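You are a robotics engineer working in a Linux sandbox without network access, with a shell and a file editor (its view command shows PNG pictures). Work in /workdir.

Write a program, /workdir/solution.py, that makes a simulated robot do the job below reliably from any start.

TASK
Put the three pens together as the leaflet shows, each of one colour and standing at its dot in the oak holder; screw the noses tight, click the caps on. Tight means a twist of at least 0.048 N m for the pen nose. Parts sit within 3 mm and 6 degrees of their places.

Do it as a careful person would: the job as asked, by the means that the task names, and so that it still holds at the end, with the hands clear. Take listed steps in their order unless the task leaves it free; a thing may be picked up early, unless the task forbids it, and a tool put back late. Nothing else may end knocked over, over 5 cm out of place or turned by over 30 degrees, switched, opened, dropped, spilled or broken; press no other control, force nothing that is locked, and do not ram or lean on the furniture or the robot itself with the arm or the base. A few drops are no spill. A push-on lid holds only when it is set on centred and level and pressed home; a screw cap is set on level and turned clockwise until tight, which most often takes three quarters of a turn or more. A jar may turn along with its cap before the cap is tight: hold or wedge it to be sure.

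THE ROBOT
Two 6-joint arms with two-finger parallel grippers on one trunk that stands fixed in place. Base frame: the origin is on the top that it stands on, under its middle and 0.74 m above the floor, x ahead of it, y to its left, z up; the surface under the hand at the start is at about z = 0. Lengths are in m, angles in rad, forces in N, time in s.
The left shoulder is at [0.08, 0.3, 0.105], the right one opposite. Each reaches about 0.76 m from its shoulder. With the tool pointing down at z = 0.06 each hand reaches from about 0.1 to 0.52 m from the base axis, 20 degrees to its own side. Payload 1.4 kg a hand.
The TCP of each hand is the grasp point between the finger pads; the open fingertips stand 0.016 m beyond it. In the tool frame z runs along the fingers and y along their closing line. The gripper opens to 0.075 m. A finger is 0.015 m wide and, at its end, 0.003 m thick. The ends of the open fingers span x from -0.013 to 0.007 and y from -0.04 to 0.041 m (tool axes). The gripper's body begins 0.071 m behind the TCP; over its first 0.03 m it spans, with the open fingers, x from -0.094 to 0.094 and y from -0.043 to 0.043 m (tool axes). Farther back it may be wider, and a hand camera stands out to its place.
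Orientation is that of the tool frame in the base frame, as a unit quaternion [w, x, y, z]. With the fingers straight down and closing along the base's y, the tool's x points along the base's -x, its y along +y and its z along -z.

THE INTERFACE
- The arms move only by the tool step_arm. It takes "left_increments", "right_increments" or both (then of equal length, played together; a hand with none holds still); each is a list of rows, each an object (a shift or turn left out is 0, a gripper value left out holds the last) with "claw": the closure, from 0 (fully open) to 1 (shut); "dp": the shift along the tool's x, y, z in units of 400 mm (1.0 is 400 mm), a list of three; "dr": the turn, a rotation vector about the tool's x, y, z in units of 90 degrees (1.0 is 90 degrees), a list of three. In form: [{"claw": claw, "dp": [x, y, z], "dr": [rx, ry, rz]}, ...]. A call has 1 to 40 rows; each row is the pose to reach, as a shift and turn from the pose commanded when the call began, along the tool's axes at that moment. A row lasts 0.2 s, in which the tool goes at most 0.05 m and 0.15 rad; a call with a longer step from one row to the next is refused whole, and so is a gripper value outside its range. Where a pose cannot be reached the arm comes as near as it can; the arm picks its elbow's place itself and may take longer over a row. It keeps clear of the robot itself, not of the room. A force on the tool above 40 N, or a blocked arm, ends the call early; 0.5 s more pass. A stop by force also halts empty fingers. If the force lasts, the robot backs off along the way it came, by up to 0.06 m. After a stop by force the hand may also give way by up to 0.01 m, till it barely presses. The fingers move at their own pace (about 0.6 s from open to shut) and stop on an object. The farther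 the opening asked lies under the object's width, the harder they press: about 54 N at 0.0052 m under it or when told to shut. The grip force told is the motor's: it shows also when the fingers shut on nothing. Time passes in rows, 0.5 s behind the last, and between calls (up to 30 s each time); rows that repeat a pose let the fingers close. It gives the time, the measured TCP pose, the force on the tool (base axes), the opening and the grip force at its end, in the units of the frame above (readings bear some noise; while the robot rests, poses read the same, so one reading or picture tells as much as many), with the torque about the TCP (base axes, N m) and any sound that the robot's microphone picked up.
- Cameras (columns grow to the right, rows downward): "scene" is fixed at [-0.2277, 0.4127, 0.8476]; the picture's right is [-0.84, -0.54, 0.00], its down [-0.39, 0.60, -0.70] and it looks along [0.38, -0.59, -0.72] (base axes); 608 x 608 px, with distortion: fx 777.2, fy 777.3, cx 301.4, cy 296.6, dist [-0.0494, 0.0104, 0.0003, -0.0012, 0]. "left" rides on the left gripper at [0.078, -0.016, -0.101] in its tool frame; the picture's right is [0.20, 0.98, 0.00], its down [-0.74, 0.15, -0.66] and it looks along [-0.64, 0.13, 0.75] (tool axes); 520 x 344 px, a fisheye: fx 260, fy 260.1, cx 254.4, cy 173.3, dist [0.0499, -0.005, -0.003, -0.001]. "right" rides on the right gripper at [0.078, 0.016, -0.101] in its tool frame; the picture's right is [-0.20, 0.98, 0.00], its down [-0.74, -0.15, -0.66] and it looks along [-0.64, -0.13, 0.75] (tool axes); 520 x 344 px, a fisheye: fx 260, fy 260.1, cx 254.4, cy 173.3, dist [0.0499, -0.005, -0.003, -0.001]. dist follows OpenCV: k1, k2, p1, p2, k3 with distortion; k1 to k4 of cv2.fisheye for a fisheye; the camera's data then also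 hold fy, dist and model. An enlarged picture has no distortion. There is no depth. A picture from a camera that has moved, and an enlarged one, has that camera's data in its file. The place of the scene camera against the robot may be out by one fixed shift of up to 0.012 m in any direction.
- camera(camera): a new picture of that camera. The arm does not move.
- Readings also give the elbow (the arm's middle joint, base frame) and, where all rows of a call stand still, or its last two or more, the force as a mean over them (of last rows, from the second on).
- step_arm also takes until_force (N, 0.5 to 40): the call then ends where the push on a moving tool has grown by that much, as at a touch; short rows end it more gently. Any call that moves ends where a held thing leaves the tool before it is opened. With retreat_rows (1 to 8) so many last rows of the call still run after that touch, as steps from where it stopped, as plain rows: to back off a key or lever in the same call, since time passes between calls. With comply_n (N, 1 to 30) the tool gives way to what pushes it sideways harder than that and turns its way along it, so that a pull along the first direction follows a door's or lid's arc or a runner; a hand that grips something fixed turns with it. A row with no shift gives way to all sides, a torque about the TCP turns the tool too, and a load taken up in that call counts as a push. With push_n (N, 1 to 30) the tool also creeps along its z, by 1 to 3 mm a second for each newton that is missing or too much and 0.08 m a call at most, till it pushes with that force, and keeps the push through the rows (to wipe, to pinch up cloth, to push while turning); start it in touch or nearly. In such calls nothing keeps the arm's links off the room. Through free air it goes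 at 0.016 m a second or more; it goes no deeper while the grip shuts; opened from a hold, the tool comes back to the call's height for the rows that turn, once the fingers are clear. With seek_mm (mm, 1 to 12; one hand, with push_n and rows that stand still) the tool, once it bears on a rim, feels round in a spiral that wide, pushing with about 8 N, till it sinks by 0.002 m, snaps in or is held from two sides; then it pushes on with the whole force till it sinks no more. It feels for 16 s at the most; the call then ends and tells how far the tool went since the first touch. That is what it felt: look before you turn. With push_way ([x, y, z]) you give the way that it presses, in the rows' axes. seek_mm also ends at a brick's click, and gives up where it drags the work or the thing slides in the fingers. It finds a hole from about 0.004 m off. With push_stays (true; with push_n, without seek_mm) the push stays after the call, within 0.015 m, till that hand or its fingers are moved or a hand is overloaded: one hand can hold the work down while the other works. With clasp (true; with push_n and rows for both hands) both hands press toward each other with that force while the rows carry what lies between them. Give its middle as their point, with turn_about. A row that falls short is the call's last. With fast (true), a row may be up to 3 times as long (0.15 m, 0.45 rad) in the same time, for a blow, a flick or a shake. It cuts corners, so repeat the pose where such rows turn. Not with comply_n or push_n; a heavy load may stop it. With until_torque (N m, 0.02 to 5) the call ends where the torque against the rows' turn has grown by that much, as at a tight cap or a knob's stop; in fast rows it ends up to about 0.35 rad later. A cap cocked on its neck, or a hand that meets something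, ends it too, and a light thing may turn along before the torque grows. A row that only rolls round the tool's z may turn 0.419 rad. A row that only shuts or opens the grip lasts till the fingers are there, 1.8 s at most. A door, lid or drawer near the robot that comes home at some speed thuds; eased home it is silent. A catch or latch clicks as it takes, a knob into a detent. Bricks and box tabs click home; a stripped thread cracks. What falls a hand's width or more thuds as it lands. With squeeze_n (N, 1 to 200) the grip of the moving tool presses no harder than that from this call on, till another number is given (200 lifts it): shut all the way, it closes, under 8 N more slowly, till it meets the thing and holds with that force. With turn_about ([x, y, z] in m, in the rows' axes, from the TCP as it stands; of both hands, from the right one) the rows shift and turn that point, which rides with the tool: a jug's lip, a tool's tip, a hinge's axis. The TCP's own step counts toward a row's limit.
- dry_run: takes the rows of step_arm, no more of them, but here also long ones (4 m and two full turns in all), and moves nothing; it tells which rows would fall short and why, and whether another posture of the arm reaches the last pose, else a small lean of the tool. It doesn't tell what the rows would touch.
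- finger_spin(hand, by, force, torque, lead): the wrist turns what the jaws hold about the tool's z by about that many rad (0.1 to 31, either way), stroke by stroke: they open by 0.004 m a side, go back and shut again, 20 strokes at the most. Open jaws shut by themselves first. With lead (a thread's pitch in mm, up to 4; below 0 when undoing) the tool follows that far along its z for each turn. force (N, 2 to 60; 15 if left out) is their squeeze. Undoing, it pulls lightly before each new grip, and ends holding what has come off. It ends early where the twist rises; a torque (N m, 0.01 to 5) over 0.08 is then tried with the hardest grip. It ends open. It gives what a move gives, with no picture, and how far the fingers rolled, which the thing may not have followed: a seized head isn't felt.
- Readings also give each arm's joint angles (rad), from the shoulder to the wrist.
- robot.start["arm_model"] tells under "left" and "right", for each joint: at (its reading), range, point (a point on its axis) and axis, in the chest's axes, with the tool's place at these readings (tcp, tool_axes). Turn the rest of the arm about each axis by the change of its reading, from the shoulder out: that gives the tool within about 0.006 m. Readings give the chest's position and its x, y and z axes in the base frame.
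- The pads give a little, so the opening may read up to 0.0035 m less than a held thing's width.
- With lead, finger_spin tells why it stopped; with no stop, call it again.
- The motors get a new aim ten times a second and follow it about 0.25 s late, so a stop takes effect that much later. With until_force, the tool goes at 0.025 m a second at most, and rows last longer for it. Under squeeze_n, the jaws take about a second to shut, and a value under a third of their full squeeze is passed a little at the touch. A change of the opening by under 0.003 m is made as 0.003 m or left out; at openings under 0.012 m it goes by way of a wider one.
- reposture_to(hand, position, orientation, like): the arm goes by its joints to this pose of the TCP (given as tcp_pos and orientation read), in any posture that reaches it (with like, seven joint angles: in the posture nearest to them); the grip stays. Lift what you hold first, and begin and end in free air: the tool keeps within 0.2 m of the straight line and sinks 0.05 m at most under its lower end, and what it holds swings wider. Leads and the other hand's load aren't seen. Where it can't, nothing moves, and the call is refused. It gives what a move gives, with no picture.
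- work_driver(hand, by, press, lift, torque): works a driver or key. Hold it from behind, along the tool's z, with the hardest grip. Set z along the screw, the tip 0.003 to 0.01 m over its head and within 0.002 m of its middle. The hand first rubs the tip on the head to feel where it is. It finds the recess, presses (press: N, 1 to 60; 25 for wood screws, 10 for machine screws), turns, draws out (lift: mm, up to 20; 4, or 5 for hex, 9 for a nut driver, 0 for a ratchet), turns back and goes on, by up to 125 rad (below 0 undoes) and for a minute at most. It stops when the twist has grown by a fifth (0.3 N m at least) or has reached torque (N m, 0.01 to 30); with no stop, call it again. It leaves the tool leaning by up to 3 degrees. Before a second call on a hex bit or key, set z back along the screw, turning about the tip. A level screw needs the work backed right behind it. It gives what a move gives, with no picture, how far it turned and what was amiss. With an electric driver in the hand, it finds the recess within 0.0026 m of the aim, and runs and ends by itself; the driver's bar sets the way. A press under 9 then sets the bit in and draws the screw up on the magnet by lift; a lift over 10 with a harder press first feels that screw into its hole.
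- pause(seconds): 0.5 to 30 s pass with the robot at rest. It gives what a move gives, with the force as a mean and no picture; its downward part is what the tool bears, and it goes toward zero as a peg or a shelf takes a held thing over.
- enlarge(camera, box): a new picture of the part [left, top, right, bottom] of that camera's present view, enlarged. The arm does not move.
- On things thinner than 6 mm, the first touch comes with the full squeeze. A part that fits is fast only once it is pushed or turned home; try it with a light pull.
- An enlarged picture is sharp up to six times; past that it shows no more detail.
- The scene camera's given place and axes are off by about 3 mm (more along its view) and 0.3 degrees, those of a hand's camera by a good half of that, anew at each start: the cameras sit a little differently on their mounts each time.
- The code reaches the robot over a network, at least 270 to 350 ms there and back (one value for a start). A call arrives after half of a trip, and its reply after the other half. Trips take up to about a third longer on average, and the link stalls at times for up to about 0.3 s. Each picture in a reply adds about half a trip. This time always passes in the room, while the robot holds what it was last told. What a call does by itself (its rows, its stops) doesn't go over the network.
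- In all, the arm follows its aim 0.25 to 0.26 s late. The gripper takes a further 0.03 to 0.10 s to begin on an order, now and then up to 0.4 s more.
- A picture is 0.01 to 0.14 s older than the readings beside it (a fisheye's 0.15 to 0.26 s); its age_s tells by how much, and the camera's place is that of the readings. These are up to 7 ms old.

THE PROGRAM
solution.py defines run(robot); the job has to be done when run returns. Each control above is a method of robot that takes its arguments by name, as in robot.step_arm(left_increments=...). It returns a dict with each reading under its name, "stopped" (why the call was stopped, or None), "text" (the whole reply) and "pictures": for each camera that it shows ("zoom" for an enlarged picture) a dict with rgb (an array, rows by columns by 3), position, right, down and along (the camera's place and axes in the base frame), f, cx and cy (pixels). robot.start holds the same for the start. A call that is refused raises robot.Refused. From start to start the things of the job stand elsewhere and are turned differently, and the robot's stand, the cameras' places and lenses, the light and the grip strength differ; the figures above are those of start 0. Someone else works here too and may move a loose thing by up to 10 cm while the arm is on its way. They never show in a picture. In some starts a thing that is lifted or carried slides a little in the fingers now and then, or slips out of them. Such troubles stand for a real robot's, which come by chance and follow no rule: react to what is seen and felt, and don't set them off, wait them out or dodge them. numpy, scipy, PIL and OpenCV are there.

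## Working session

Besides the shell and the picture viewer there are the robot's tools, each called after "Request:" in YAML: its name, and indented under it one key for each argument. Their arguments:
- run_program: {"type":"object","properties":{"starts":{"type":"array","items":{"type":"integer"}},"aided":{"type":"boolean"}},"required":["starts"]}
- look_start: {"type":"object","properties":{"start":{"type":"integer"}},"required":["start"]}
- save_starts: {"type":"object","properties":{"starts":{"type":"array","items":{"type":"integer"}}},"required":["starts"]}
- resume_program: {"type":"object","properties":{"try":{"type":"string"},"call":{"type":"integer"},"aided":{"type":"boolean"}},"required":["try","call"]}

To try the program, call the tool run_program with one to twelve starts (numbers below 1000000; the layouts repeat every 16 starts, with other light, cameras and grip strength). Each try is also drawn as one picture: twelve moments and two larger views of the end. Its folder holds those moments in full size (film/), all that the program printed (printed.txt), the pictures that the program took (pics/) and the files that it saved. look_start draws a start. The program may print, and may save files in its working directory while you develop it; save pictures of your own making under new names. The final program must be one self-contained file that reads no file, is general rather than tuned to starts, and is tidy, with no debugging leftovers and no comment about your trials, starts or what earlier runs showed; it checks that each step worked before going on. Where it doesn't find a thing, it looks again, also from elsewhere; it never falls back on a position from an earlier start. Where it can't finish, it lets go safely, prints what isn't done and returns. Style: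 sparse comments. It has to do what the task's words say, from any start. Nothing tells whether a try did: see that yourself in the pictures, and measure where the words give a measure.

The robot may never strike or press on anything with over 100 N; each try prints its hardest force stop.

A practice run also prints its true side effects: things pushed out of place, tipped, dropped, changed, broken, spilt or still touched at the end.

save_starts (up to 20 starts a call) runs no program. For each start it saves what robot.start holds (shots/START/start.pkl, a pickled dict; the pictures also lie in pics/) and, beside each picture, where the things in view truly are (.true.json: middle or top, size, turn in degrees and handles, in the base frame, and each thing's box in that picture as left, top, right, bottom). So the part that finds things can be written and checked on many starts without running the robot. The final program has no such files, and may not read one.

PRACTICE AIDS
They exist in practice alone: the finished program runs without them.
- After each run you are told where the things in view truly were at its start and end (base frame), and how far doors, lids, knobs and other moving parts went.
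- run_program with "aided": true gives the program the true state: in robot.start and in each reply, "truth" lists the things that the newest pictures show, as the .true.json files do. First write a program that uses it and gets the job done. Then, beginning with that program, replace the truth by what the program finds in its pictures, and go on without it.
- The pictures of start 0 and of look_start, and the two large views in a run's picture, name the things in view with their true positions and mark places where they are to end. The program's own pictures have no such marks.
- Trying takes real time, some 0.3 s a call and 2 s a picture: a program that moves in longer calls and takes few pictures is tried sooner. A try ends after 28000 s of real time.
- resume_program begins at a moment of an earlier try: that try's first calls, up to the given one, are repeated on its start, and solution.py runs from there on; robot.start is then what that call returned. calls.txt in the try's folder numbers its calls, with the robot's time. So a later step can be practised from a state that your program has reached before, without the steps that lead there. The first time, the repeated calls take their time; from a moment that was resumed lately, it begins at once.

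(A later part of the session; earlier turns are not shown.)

View /workdir/pics/m.png

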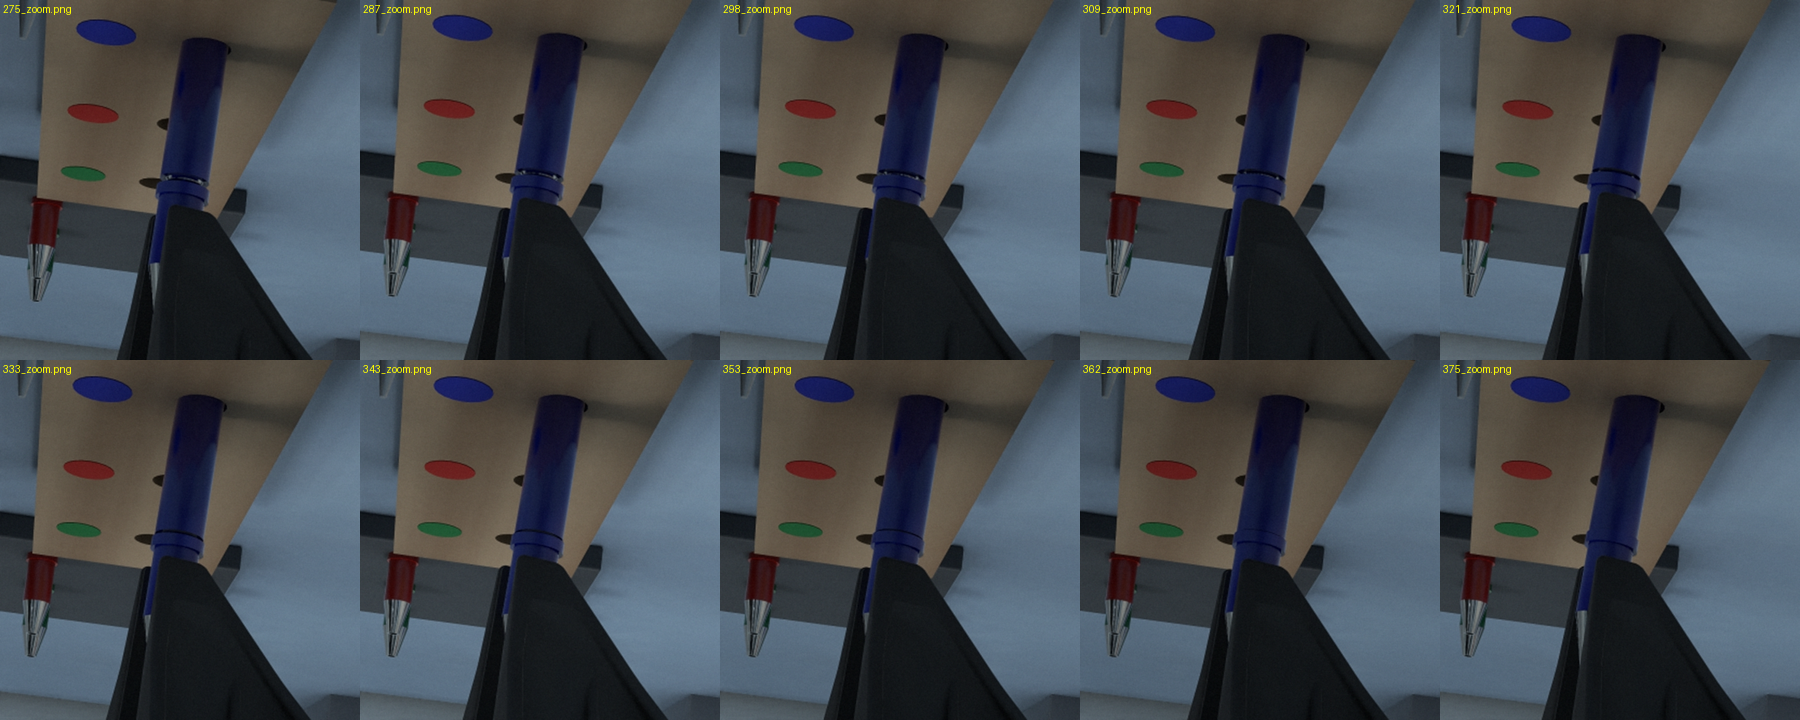

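```bash
cd /workdir; ls; ls src dev runs; wc -l src/* dev/*.py; cat src/a_math.py src/b_vision.py
```

```text
__pycache__
dev
pics
runs
shots
solution.py
src
start0
tr.py
dev:
arm0.py
ba.pkl
base.py
build.sh
e1.py
e2.py
e3.py
e4.py
e5.py
e6.py
harness.py
kin.py
mont.py
off.py
poses.pkl
sweep.pkl
t1.py
t2.py
t3.py
t4.py
t5.py
t6.py
v0.py
x1.py
x2.py
x3.py
xlib.py
xlib2.py

runs:
002_start0
003_start1
004_start15
005_start15
006_start9
007_start12
007_start9
008_start9
009_start9
010_start9
011_start9
012_start9
013_start9
014_start9
015_start9
016_start9
017_start9
018_start9
019_start9
020_start9
021_start9
022_start9

src:
a_math.py
b_vision.py
c_things.py
d_arm.py
  120 src/a_math.py
  176 src/b_vision.py
  118 src/c_things.py
  137 src/d_arm.py
   30 dev/arm0.py
   38 dev/base.py
   20 dev/e1.py
   28 dev/e2.py
   18 dev/e3.py
   15 dev/e4.py
   26 dev/e5.py
   23 dev/e6.py
   65 dev/harness.py
   35 dev/kin.py
   13 dev/mont.py
   24 dev/off.py
   13 dev/t1.py
   23 dev/t2.py
   18 dev/t3.py
   54 dev/t4.py
   22 dev/t5.py
   21 dev/t6.py
  150 dev/v0.py
   97 dev/x1.py
   20 dev/x2.py
    6 dev/x3.py
   91 dev/xlib.py
  105 dev/xlib2.py
 1506 total
"""Assemble three ballpoint pens in the oak holder: barrels, refills, noses, caps.

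The joint readings are too rough for these fits, so the hand camera's true pose
is found by fitting the outlines of the holder, the racks and the parts.
"""
import itertools

import cv2
import numpy as np
from scipy.spatial.transform import Rotation

rad = np.radians
UP = np.array([0.0, 0.0, 1.0])


def rot(vector):
    return Rotation.from_rotvec(vector).as_matrix()


def rotvec(matrix):
    return Rotation.from_matrix(matrix).as_rotvec()


def pose(R=np.eye(3), p=(0, 0, 0)):
    T = np.eye(4)
    T[:3, :3], T[:3, 3] = R, p
    return T


def shift(p):
    return pose(p=p)


def inv(T):
    return pose(T[:3, :3].T, -T[:3, :3].T @ T[:3, 3])


def apply(T, X):
    return np.asarray(X) @ T[:3, :3].T + T[:3, 3]


def unit(v):
    return v / (np.linalg.norm(v, axis=-1, keepdims=True) + 1e-12)


def nudge(x):
    return pose(rot(x[3:6]), x[:3])


def difference(A, B):
    return np.r_[A[:3, 3] - B[:3, 3], rotvec(A[:3, :3] @ B[:3, :3].T)]


def nearest_rotation(columns):
    U, _, V = np.linalg.svd(np.array(columns, float).T)
    return U @ V


def swing(a, b):
    """The shortest rotation that takes the unit vector a to b."""
    axis = np.cross(a, b)
    return rot(unit(axis) * np.arctan2(np.linalg.norm(axis), a @ b))


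def tool(yaw, pitch, p=(0, 0, 0)):
    """Fingers down, camera facing along yaw, fingertips leaning ahead by pitch."""
    return pose(rot(UP * yaw) @ rot([0, -pitch, 0]) @ np.diag([-1.0, 1, -1]), p)


def heading(v):
    return np.arctan2(v[1], v[0])


def wrap(angle):
    return (angle + np.pi) % (2 * np.pi) - np.pi


class Trouble(Exception):
    pass


class Kinematics:
    def __init__(self, start, side):
        model = start["arm_model"][side]
        used = [i for i, a in enumerate(model["axis"]) if np.linalg.norm(a) > 0.5]
        chest = pose(np.array(start["chest axes"]).T, start["chest position"])
        self.rest = np.array(model["at"])[used]
        self.limits = np.array(model["range"])[used]
        self.points = apply(chest, np.array(model["point"])[used])
        self.axes = unit(np.array(model["axis"])[used] @ chest[:3, :3].T)
        self.tcp = chest @ pose(nearest_rotation(model["tool_axes"]), model["tcp"])
        self.base = self.points[0] * [1, 1, 0]

    def chain(self, q):
        R, p, axes, points = np.eye(3), np.zeros(3), [], []
        for axis, point, turn in zip(self.axes, self.points, rot(self.axes * (q - self.rest)[:, None])):
            axes.append(R @ axis)
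            points.append(R @ point + p)
            p = p + R @ (point - turn @ point)
            R = R @ turn
        return pose(R, p) @ self.tcp, np.array(axes), np.array(points)

    def forward(self, q):
        return self.chain(q)[0]

    def inverse(self, T, q=None):
        """Joint angles for T and their least margin to a limit (negative if out of reach)."""
        if q is None:
            q = np.array([heading(T[:3, 3] - self.base) * self.axes[0, 2], 0.1, 1.8, 1.1, 1.57, 0.0])
        for _ in range(30):
            now, axes, points = self.chain(q)
            error = difference(T, now)
            if np.abs(error).max() < 1e-6:
                return q, min((q - self.limits[:, 0]).min(), (self.limits[:, 1] - q).min())
            J = np.vstack([np.cross(axes, now[:3, 3] - points).T, axes.T])
            step = np.linalg.solve(J.T @ J + 1e-7 * np.eye(6), J.T @ error)
            q = q + step * min(1, 0.5 / np.abs(step).max())
        return q, -1.0


class View:
    """A picture and its lens; T is the camera's pose as the robot reads it."""

    def __init__(self, picture):
        self.rgb = picture["rgb"].astype(np.float32)
        self.f = np.array([picture["f"], picture.get("fy", picture["f"])])
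        self.c = np.array([picture["cx"], picture["cy"]])
        self.model, self.dist = picture.get("model"), picture.get("dist")
        self.T = pose(nearest_rotation([picture[k] for k in ("right", "down", "along")]), picture["position"])

    def pixels(self, X):
        r = np.hypot(X[..., 0], X[..., 1]) + 1e-12
        if self.model == "fisheye":
            angle = np.arctan2(r, X[..., 2])
            scale = angle * np.polyval([*self.dist[::-1], 1], angle ** 2) / r
        else:
            scale = 1 / np.maximum(X[..., 2], 1e-3)
            if self.model:
                scale = scale * np.polyval([self.dist[1], self.dist[0], 1], (r * scale) ** 2)
        return X[..., :2] * scale[..., None] * self.f + self.c

    def rays(self, uv):
        xy = (np.asarray(uv, float) - self.c) / self.f
        want = np.linalg.norm(xy, axis=-1, keepdims=True)
        r = want
        if self.model == "fisheye":
            for _ in range(6):
                r = want / np.polyval([*self.dist[::-1], 1], r ** 2)
            return np.concatenate([unit(xy) * np.sin(r), np.cos(r)], -1)
        for _ in range(6 if self.model else 0):
            r = want / np.polyval([self.dist[1], self.dist[0], 1], r ** 2)
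        return unit(np.concatenate([unit(xy) * r, np.ones_like(r)], -1))

    def shows(self, uv, border=4):
        return ((uv >= border) & (uv < np.array(self.rgb.shape[1::-1]) - 1 - border)).all(-1)

    def colours(self, uv):
        uv = uv.astype(np.float32)
        return cv2.remap(self.rgb, uv[..., 0], uv[..., 1], cv2.INTER_LINEAR, borderMode=cv2.BORDER_REPLICATE)


def tint(rgb, kind):
    """How much each colour is of that kind."""
    r, g, b = np.moveaxis(rgb, -1, 0)
    total = r + g + b + 25
    if kind == "red":
        return (r - np.maximum(g, b)) / total
    if kind == "green":
        return 1.6 * (g - np.maximum(r, b)) / total
    if kind == "blue":
        return 1.15 * (b - np.maximum(r, g)) / total
    if kind == "oak":
        return (r - b) / 250
    return -0.4 * np.log(total)


class Outline:
    """Points on visible edges, each with its tangent, outward way and the look of its inner side."""

    def __init__(self):
        self.X, self.along, self.out = (np.zeros((0, 3)) for _ in range(3))
        self.kind = np.zeros(0, "U5")

    def add(self, X, along, out, kind):
        self.X = np.vstack([self.X, X])
        self.along = np.vstack([self.along, np.broadcast_to(along, X.shape)])
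        self.out = np.vstack([self.out, np.broadcast_to(out, X.shape)])
        self.kind = np.r_[self.kind, np.broadcast_to(kind, len(X))]

    def line(self, P, Q, out, kind, count):
        P, Q = np.asarray(P, float), np.asarray(Q, float)
        self.add(P + (Q - P) * (np.arange(count)[:, None] + 0.5) / count, unit(Q - P), out, kind)

    def arc(self, centre, radius, middle, half, sign, kind, count):
        a = middle + half * (2 * (np.arange(count) + 0.5) / count - 1)
        e = np.c_[np.cos(a), np.sin(a), 0 * a]
        self.add(np.asarray(centre) + radius * e, np.cross(UP, e), sign * e, kind)

    def normals(self, view, T):
        uv, along, out = (view.pixels(apply(T, self.X + 1e-4 * way)) for way in (0, self.along, self.out))
        normal = unit(along - uv)[:, ::-1] * [1, -1]
        return normal * np.sign(((out - uv) * normal).sum(1))[:, None]

    def join(self, other, T=np.eye(4), keep=slice(None)):
        R = T[:3, :3].T
        self.add(apply(T, other.X[keep]), other.along[keep] @ R, other.out[keep] @ R, other.kind[keep])
        return self


def find_edges(view, T, outline, reach):
    """Search across the outline, placed at T in the camera's frame, for its edges.

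    Gives the points found, their pixels and normals, and how many were in view.
    """
    X = apply(T, outline.X)
    uv = view.pixels(X)
    seen = view.shows(uv) & (X[:, 2] > 0.02)
    if not seen.any():
        return np.zeros((0, 3)), np.zeros((0, 2)), np.zeros((0, 2)), 0
    X, uv, kinds = outline.X[seen], uv[seen], outline.kind[seen]
    normal = outline.normals(view, T)[seen]
    along = normal[:, ::-1] * [1, -1]
    s = np.arange(-reach - 3, reach + 3.01, 0.5)
    line = uv[:, None] + normal[:, None] * s[:, None]
    profile = sum(view.colours(line + along[:, None] * k) for k in (-1, 0, 1)) / 3
    like = np.zeros(profile.shape[:2])
    for kind in set(kinds):
        like[kinds == kind] = tint(profile[kinds == kind], kind)
    drop = (like[:, 2:-10] + like[:, 4:-8] - like[:, 8:-4] - like[:, 10:-2]) / 2
    best = np.argmax(drop * (1 - 0.3 * (s[6:-6] / reach) ** 2), 1)
    rows = np.arange(len(X))
    window = profile[rows[:, None], best[:, None] + np.arange(13)]
    outer = window[:, -3:].mean(1)
    step = window[:, :3].mean(1) - outer
    mix = ((window[:, 2:-2] - outer[:, None]) * step[:, None]).sum(2) / ((step ** 2).sum(1)[:, None] + 1e-6)
    offset = s[best + 6] + (np.clip(mix, -0.3, 1.3).sum(1) - 4.5) / 2
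    good = (drop[rows, best] > 0.06) & (np.linalg.norm(step, axis=1) > 12)
    return X[good], (uv + normal * offset[:, None])[good], normal[good], len(X)


def fit(views, T, outline_for, prior, reaches, zoom_gain=2):
    """Fit an object's pose T in the camera's frame to its edges.

    Gives the pose, the share of the outline in view that matches, and the number of matches.
    """
    for reach in reaches:
        outline = outline_for(T)
        wide = [reach * (zoom_gain if reach > 2 and not v.model else 1) for v in views]
        found = [find_edges(v, T, outline, w) for v, w in zip(views, wide)]
        scale = np.concatenate([np.full(len(f[0]), max(0.5 if v.model else 1.2, w / 3)) for v, f, w in zip(views, found, wide)])

        def errors(U):
            misses = [((v.pixels(apply(U, X)) - uv) * n).sum(1) for v, (X, uv, n, _) in zip(views, found)]
            return np.r_[np.concatenate(misses) / scale, prior(U)]

        for _ in range(3):
            r = errors(T)
            J = np.array([errors(T @ nudge(d)) - r for d in 1e-6 * np.eye(6)]).T / 1e-6
            weight = np.ones(len(r))
            weight[:len(scale)] = (1 + r[:len(scale)] ** 2) ** -1.5
            T = T @ nudge(-np.linalg.solve(J.T @ (J * weight[:, None]), J.T @ (weight * r)))
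    matches = int((np.abs(errors(T)[:len(scale)]) < 1.8).sum())
    return T, matches / max(1, sum(f[3] for f in found)), matches


def best_shift(view, T, outline, span):
    """The camera turn that moves a one-coloured outline, by up to span, onto its edges."""
    X = apply(T, outline.X)
    uv, normal = view.pixels(X), outline.normals(view, T)
    reach = span * view.f[0] / np.linalg.norm(X.mean(0))
    like = cv2.GaussianBlur(np.clip(tint(view.rgb, outline.kind[0]), 0, 0.25), (0, 0), 1.5)
    steps = np.linspace(-reach, reach, 2 * int(reach / 1.5) + 3)
    shifts = np.stack(np.meshgrid(steps, steps), -1).reshape(-1, 2)
    inner, outer = ((uv + 3 * side * normal + shifts[:, None]).astype(np.float32) for side in (-1, 1))
    drop = cv2.remap(like, inner, None, cv2.INTER_LINEAR) - cv2.remap(like, outer, None, cv2.INTER_LINEAR)
    best = shifts[np.argmax(drop.mean(1) * (1 - 0.1 * (shifts ** 2).sum(1) / reach ** 2))]
    return pose(swing(*view.rays([uv.mean(0), uv.mean(0) + best])))


def best_turn(view, marks, span, roll=0.0):
    """The camera turn, within span, that puts the coloured marks (camera frame) on their colours."""
    maps = {}
    for kind in {kind for _, kind in marks}:
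        mask = cv2.dilate(np.clip((tint(view.rgb, kind) - 0.15) * 8, 0, 1), np.ones((3, 3)))
        maps[kind] = cv2.GaussianBlur(mask, (0, 0), 2.5)
    steps = np.arange(-span, span + 1e-6, rad(0.6))
    grid = np.array(np.meshgrid(steps, steps, np.linspace(-roll, roll, 5 if roll else 1))).reshape(3, -1).T
    turns = rot(grid)
    score = -20 * (grid ** 2).sum(1)
    for X, kind in marks:
        uv = np.round(view.pixels(turns @ X)).astype(int)
        seen = view.shows(uv, 0)
        score[seen] += maps[kind][uv[seen, 1], uv[seen, 0]]
    return pose(turns[np.argmax(score)])
```

```bash
cd /workdir; cat src/c_things.py src/d_arm.py
```

```text
COLOURS = ("red", "green", "blue")

# Per kind, from its lower end: the coloured cylinders (radius, from, to) and the rims that
# bound the colour (radius, height, colour inside or outside, visible angles from the near side).
SHAPES = {
    "barrel": dict(length=0.076, grip=0.056, sides=[(0.00645, 0, 0.066)],
                   rims=[(0.00645, 0, 1, 0, 1.3), (0.0048, 0.066, -1, 0, 1.4), (0.00645, 0.066, 1, 1.3, 2.1)]),
    "refill": dict(length=0.104, grip=0.070, sides=[(0.00286, 0.050, 0.079)],
                   rims=[(0.00286, 0.050, 1, 0, 1.3), (0.0013, 0.084, -1, 0, 0.6)]),
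    "nose": dict(length=0.036, grip=0.022, sides=[(0.00705, 0, 0.003), (0.00603, 0.003, 0.022)],
                 rims=[(0.00705, 0, 1, 0, 1.4), (0.00705, 0.003, 1, 1.3, 1.9), (0.00603, 0.022, -1, 0, 1.1)]),
    "cap": dict(length=0.059, grip=0.040, sides=[(0.0077, 0, 0.052)],
                rims=[(0.0077, 0, 1, 0, 1.3), (0.0077, 0.052, -1, 0, 1.1)]),
}
HOLE_RADIUS = 0.00666
DOT_RADIUS = 0.008

# Per fixture: half its depth and length, its height, the spacing along its rows,
# and for each row its offset and the height on which it stands.
FIXTURES = {
    "holder": dict(half=(0.035, 0.105), top=0.0345, pitch=0.065,
                   rows={"hole": (0.008, 0.0345), "dot": (-0.019, 0.0345)}),
    "barrel rack": dict(half=(0.055, 0.070), top=0.028, pitch=0.050,
                        rows={"barrel": (0.032, 0.005), "refill": (-0.032, 0.005)}),
    "cap rack": dict(half=(0.0548, 0.0697), top=0.012, pitch=0.050,
                     rows={"cap": (0.032, 0.012), "nose": (-0.032, 0.012)}),
}


class Fixture:
    def __init__(self, name, T):
        self.name, self.T = name, T
        self.half, self.top = FIXTURES[name]["half"], FIXTURES[name]["top"]
        self.dots = []

    def place(self, row, index):
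        x, z = FIXTURES[self.name]["rows"][row]
        return np.array([x, (index - 1) * FIXTURES[self.name]["pitch"], z])

    def outline(self, eye):
        outline = Outline()
        corners = np.array([[-1, -1, 0], [1, -1, 0], [1, 1, 0], [-1, 1, 0]]) * [*self.half, 0] + UP * self.top
        for P, Q in zip(corners, np.roll(corners, -1, 0)):
            along = unit(Q - P)
            out = np.cross(along, UP)
            kind = "oak" if self.name == "holder" else "dark"
            down = UP * self.top * (kind == "dark" and (eye - P) @ out > 0)
            outline.line(P + 0.004 * along - down, Q - 0.004 * along - down, out, kind, int(np.linalg.norm(Q - P) / 0.004))
        for index, colour in enumerate(self.dots):
            outline.arc(self.place("dot", index), DOT_RADIUS, 0, np.pi, 1, colour, 20)
            outline.arc(self.place("hole", index), HOLE_RADIUS, 0, np.pi, 1, "dark", 20)
        return outline

    def marks(self):
        return [(apply(self.T, self.place("dot", i)), c) for i, c in enumerate(self.dots)] * 3

    def surface(self):
        x, y = np.meshgrid(np.linspace(-1, 1, 9) * self.half[0], np.linspace(-1, 1, 15) * self.half[1])
        return apply(self.T, np.c_[x.ravel(), y.ravel(), np.full(x.size, self.top)])


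class Part:
    """T is the pose of its lower end, with z up its axis; shown is the stretch of it that is bare."""

    def __init__(self, kind, colour, T, fixture):
        self.kind, self.colour, self.T, self.fixture = kind, colour, T, fixture
        self.length, self.grip, self.sides, self.rims = SHAPES[kind].values()
        self.radius, self.band = self.sides[-1][0], (self.sides[0][1], self.sides[-1][2])
        self.shown = [max(0.0, fixture.top - T[2, 3]), self.length]

    def __str__(self):
        return f"{self.colour} {self.kind}"

    def outline(self, eye):
        outline = Outline()
        toward = heading(eye)
        for radius, low, high in self.sides:
            edge = np.arccos(min(1, radius / np.hypot(*eye[:2])))
            low, high = max(low, self.shown[0]) + 0.0005, min(high, self.shown[1]) - 0.0005
            for angle in (toward - edge, toward + edge) if high > low else ():
                e = np.array([np.cos(angle), np.sin(angle), 0])
                outline.line(radius * e + UP * low, radius * e + UP * high, e, self.colour, 2 + int((high - low) / 0.0015))
        for radius, z, sign, first, last in self.rims:
            for side in (-1, 1) if self.shown[0] <= z <= self.shown[1] else ():
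                count = 1 + int(radius * (last - first) / 0.0008)
                outline.arc(UP * z, radius, toward + side * (first + last) / 2, (last - first) / 2, sign, self.colour, count)
        return outline

    def marks(self):
        low, high = max(self.band[0], self.shown[0]), min(self.band[1], self.shown[1])
        heights = np.linspace(low, high, 5)[1:-1] if high > low else []
        return [(apply(self.T, UP * z), self.colour) for z in heights]

    def spine(self):
        return apply(self.T, np.linspace(0, self.length, 14)[:, None] * UP)

    def hides(self, eye, X):
        """Whether the part stands between the eye and each of the points."""
        eye, X = apply(inv(self.T), eye), apply(inv(self.T), X)
        way = X - eye
        t = np.clip(-(way[:, :2] @ eye[:2]) / ((way[:, :2] ** 2).sum(1) + 1e-12), 0, 1)
        ends = np.sort((np.array([self.shown[0], self.length]) - eye[2]) / (way[:, 2:] + 1e-12), 1)
        t = np.clip(t, ends[:, 0], ends[:, 1])
        off = np.linalg.norm(eye[:2] + t[:, None] * way[:, :2], axis=1)
        return (off < self.radius + 0.001) & (t > 0) & (t < 1 - 1e-3)


def gripper_distance(P, gap):
    """About how far points (tool frame) lie from the fingers, their carriage and the wrist."""
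    x, y, z = P[..., 0], np.abs(P[..., 1]), P[..., 2]
    back = np.interp(z, [-0.05, -0.04, -0.02, 0, 0.016], [-0.1, -0.066, -0.041, -0.023, -0.009])
    thick = np.interp(z, [-0.05, -0.01, 0.016], [0.034, 0.009, 0.003])
    finger = np.maximum.reduce([0.75 * (back - x), x - 0.006, gap / 2 - y, y - gap / 2 - thick, z - 0.016, -0.06 - z])
    body = np.maximum.reduce([-0.1 - x, x - 0.01, y - max(0.045, gap / 2 + 0.034), z + 0.055, -0.1 - z])
    wrist = np.maximum.reduce([np.hypot(x + 0.044, y) - 0.032, z + 0.075, -0.24 - z])
    return np.minimum.reduce([finger, body, wrist])


class Arm:
    """One arm and its camera. Poses are true ones unless they are called read or commanded."""

    def __init__(self, robot, side):
        self.robot, self.side = robot, side
        self.kin = Kinematics(robot.start, side)
        self.q = self.kin.rest
        self.note(robot.start)
        self.command = self.read
        self.aim = self.last_seen = self.q
        self.lens = View(robot.start["pictures"][side])
        self.mount = inv(self.read) @ self.lens.T
        self.bias = np.zeros(6)
        # How far each joint stops short of its aim after moving down or up.
        self.lag = np.array([[-0.01, -0.01, -0.02, -0.015, -0.012, -0.013], [0.008, 0.01, 0.02, 0.015, 0.012, 0.013]])

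    def note(self, reply):
        w, x, y, z = reply[self.side + "_orientation"]
        self.read = pose(Rotation.from_quat([x, y, z, w]).as_matrix(), reply[self.side + "_tcp_pos"])
        self.q = self.kin.inverse(self.read, self.q)[0]
        self.angles = list(reply[self.side + "_joint angles"])
        self.gap = reply[self.side + "_finger_gap"]
        self.force = np.array(reply[self.side + "_wrist_force"])
        return reply

    @property
    def T(self):
        return self.kin.forward(self.q + self.bias)

    def seen_at(self, T):
        self.bias = self.kin.inverse(T, self.q + self.bias)[0] - self.q
        self.last_seen = self.q

    def doubt(self, rough):
        """Weights for the camera's pose error, which grows with the way since it was last seen."""
        T, axes, points = self.kin.chain(self.q + self.bias)
        J = np.vstack([np.cross(axes, (T @ self.mount)[:3, 3] - points).T, axes.T])
        way = 1 if rough else np.abs(self.q - self.last_seen).max()
        spread = min(0.001 + 0.01 * way, 0.012) ** 2 * J @ J.T + np.diag([0.0001 + 0.001 * way] * 3 + [0.0005] * 3) ** 2
        return np.linalg.inv(np.linalg.cholesky(spread))

    def joints(self, T, near=None):
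        """The joint readings at the true pose T, and their margin to the limits."""
        q, margin = self.kin.inverse(T, None if near is None else near + self.bias)
        q = q - self.bias
        if margin > -1:
            margin = min((q - self.kin.limits[:, 0]).min(), (self.kin.limits[:, 1] - q).min())
        return q, margin

    def rows(self, aims, gap=None):
        rows = []
        for q in aims:
            step = inv(self.command) @ self.kin.forward(q)
            rows.append({"dp": (step[:3, 3] / 0.4).tolist(), "dr": (rotvec(step[:3, :3]) / (np.pi / 2)).tolist()})
            if gap is not None:
                rows[-1]["claw"] = float(np.clip(1 - gap / 0.075, 0, 1))
        return rows

    def play(self, aims, gap=None, **options):
        aims = np.clip(aims, self.kin.limits[:, 0] + 0.003, self.kin.limits[:, 1] - 0.003)
        for first in range(0, len(aims), 40):
            some = aims[first:first + 40]
            reply = self.note(self.robot.step_arm(**{self.side + "_increments": self.rows(some, gap)}, **options))
            self.aim = some[-1]
            self.command = self.kin.forward(self.aim)
            if reply["stopped"] or "out of reach" in reply["text"]:
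                self.aim, self.command = self.q, self.read
                break
        return reply

    def line(self, q, T, step):
        """Joint readings along the straight way from q to the true pose T."""
        start = self.kin.forward(q + self.bias)
        d = difference(T, start)
        count = int(max(1, np.ceil(np.linalg.norm(d[:3]) / step), np.ceil(np.linalg.norm(d[3:]) / 0.1)))
        way = []
        for t in np.arange(1, count + 1) / count:
            q = self.joints(pose(rot(t * d[3:]) @ start[:3, :3], start[:3, 3] + t * d[:3]), q)[0]
            way.append(q)
        return way

    def follow(self, way, gap=None, learn=True, **options):
        """Go through these joint readings, leading each joint by its friction."""
        way = np.array(way)
        steps = np.diff(np.vstack([self.q, way]), axis=0)
        left = way[-1] - self.q
        lead = np.where(np.abs(steps) > 0.002, np.sign(steps), np.sign(left) * (np.abs(left) > 0.002))
        aims = way + self.lag.mean(0) + lead * np.diff(self.lag, axis=0) / 2
        start = self.q
        reply = self.play([*aims, aims[-1], aims[-1]], gap, **options)
        if learn and not reply["stopped"] and "out of reach" not in reply["text"]:
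            for j in np.flatnonzero(lead[-1]):
                miss = np.clip(way[-1, j] - self.q[j], -0.02, 0.02)
                stuck = abs(self.q[j] - start[j]) < 0.001
                self.lag[int(lead[-1, j] > 0), j] += miss if stuck else 0.6 * miss
            self.lag = np.clip(self.lag, [[-0.045], [0.002]], [[-0.002], [0.045]])
        return reply

    def go(self, *poses, step=0.02, **options):
        way = [self.q]
        for T in poses:
            way += self.line(way[-1], T, step)
        return self.follow(way[1:], **options)

    def jaws(self, gap, **options):
        return self.play([self.aim] * 3, gap, **options)

    def reaches(self, *poses):
        """Whether the arm gets to all these true poses, clear of its limits and of the robot."""
        aims, q = [], None
        for T in poses:
            q, margin = self.joints(T, q)
            if margin < 0.03:
                return False
            aims.append(q)
        text = self.robot.dry_run(**{self.side + "_increments": self.rows(aims)})["text"]
        return "fall short" not in text

    def resync(self):
        """After calls that move the command by themselves: command a known pose again."""
        x, y, z, w = Rotation.from_matrix(self.read[:3, :3]).as_quat()
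        self.aim, self.command = self.q, self.read
        self.note(self.robot.reposture_to(hand=self.side, position=self.read[:3, 3].tolist(),
                                          orientation=[w, x, y, z], like=self.angles))

    def picture(self, around=None, size=0):
        """The whole view, or an enlarged one about a point in the camera's frame."""
        if around is None:
            view = View(self.robot.camera(camera=self.side)["pictures"][self.side])
        else:
            limit = np.array(self.lens.rgb.shape[1::-1])
            corner = np.clip(self.lens.pixels(around) - size / 2, 0, limit - size)
            box = [int(v) for v in (*corner, *(corner + size))]
            view = View(self.robot.enlarge(camera=self.side, box=box)["pictures"]["zoom"])
        self.read = view.T @ inv(self.mount)
        self.q = self.kin.inverse(self.read, self.q)[0]
        return view
```

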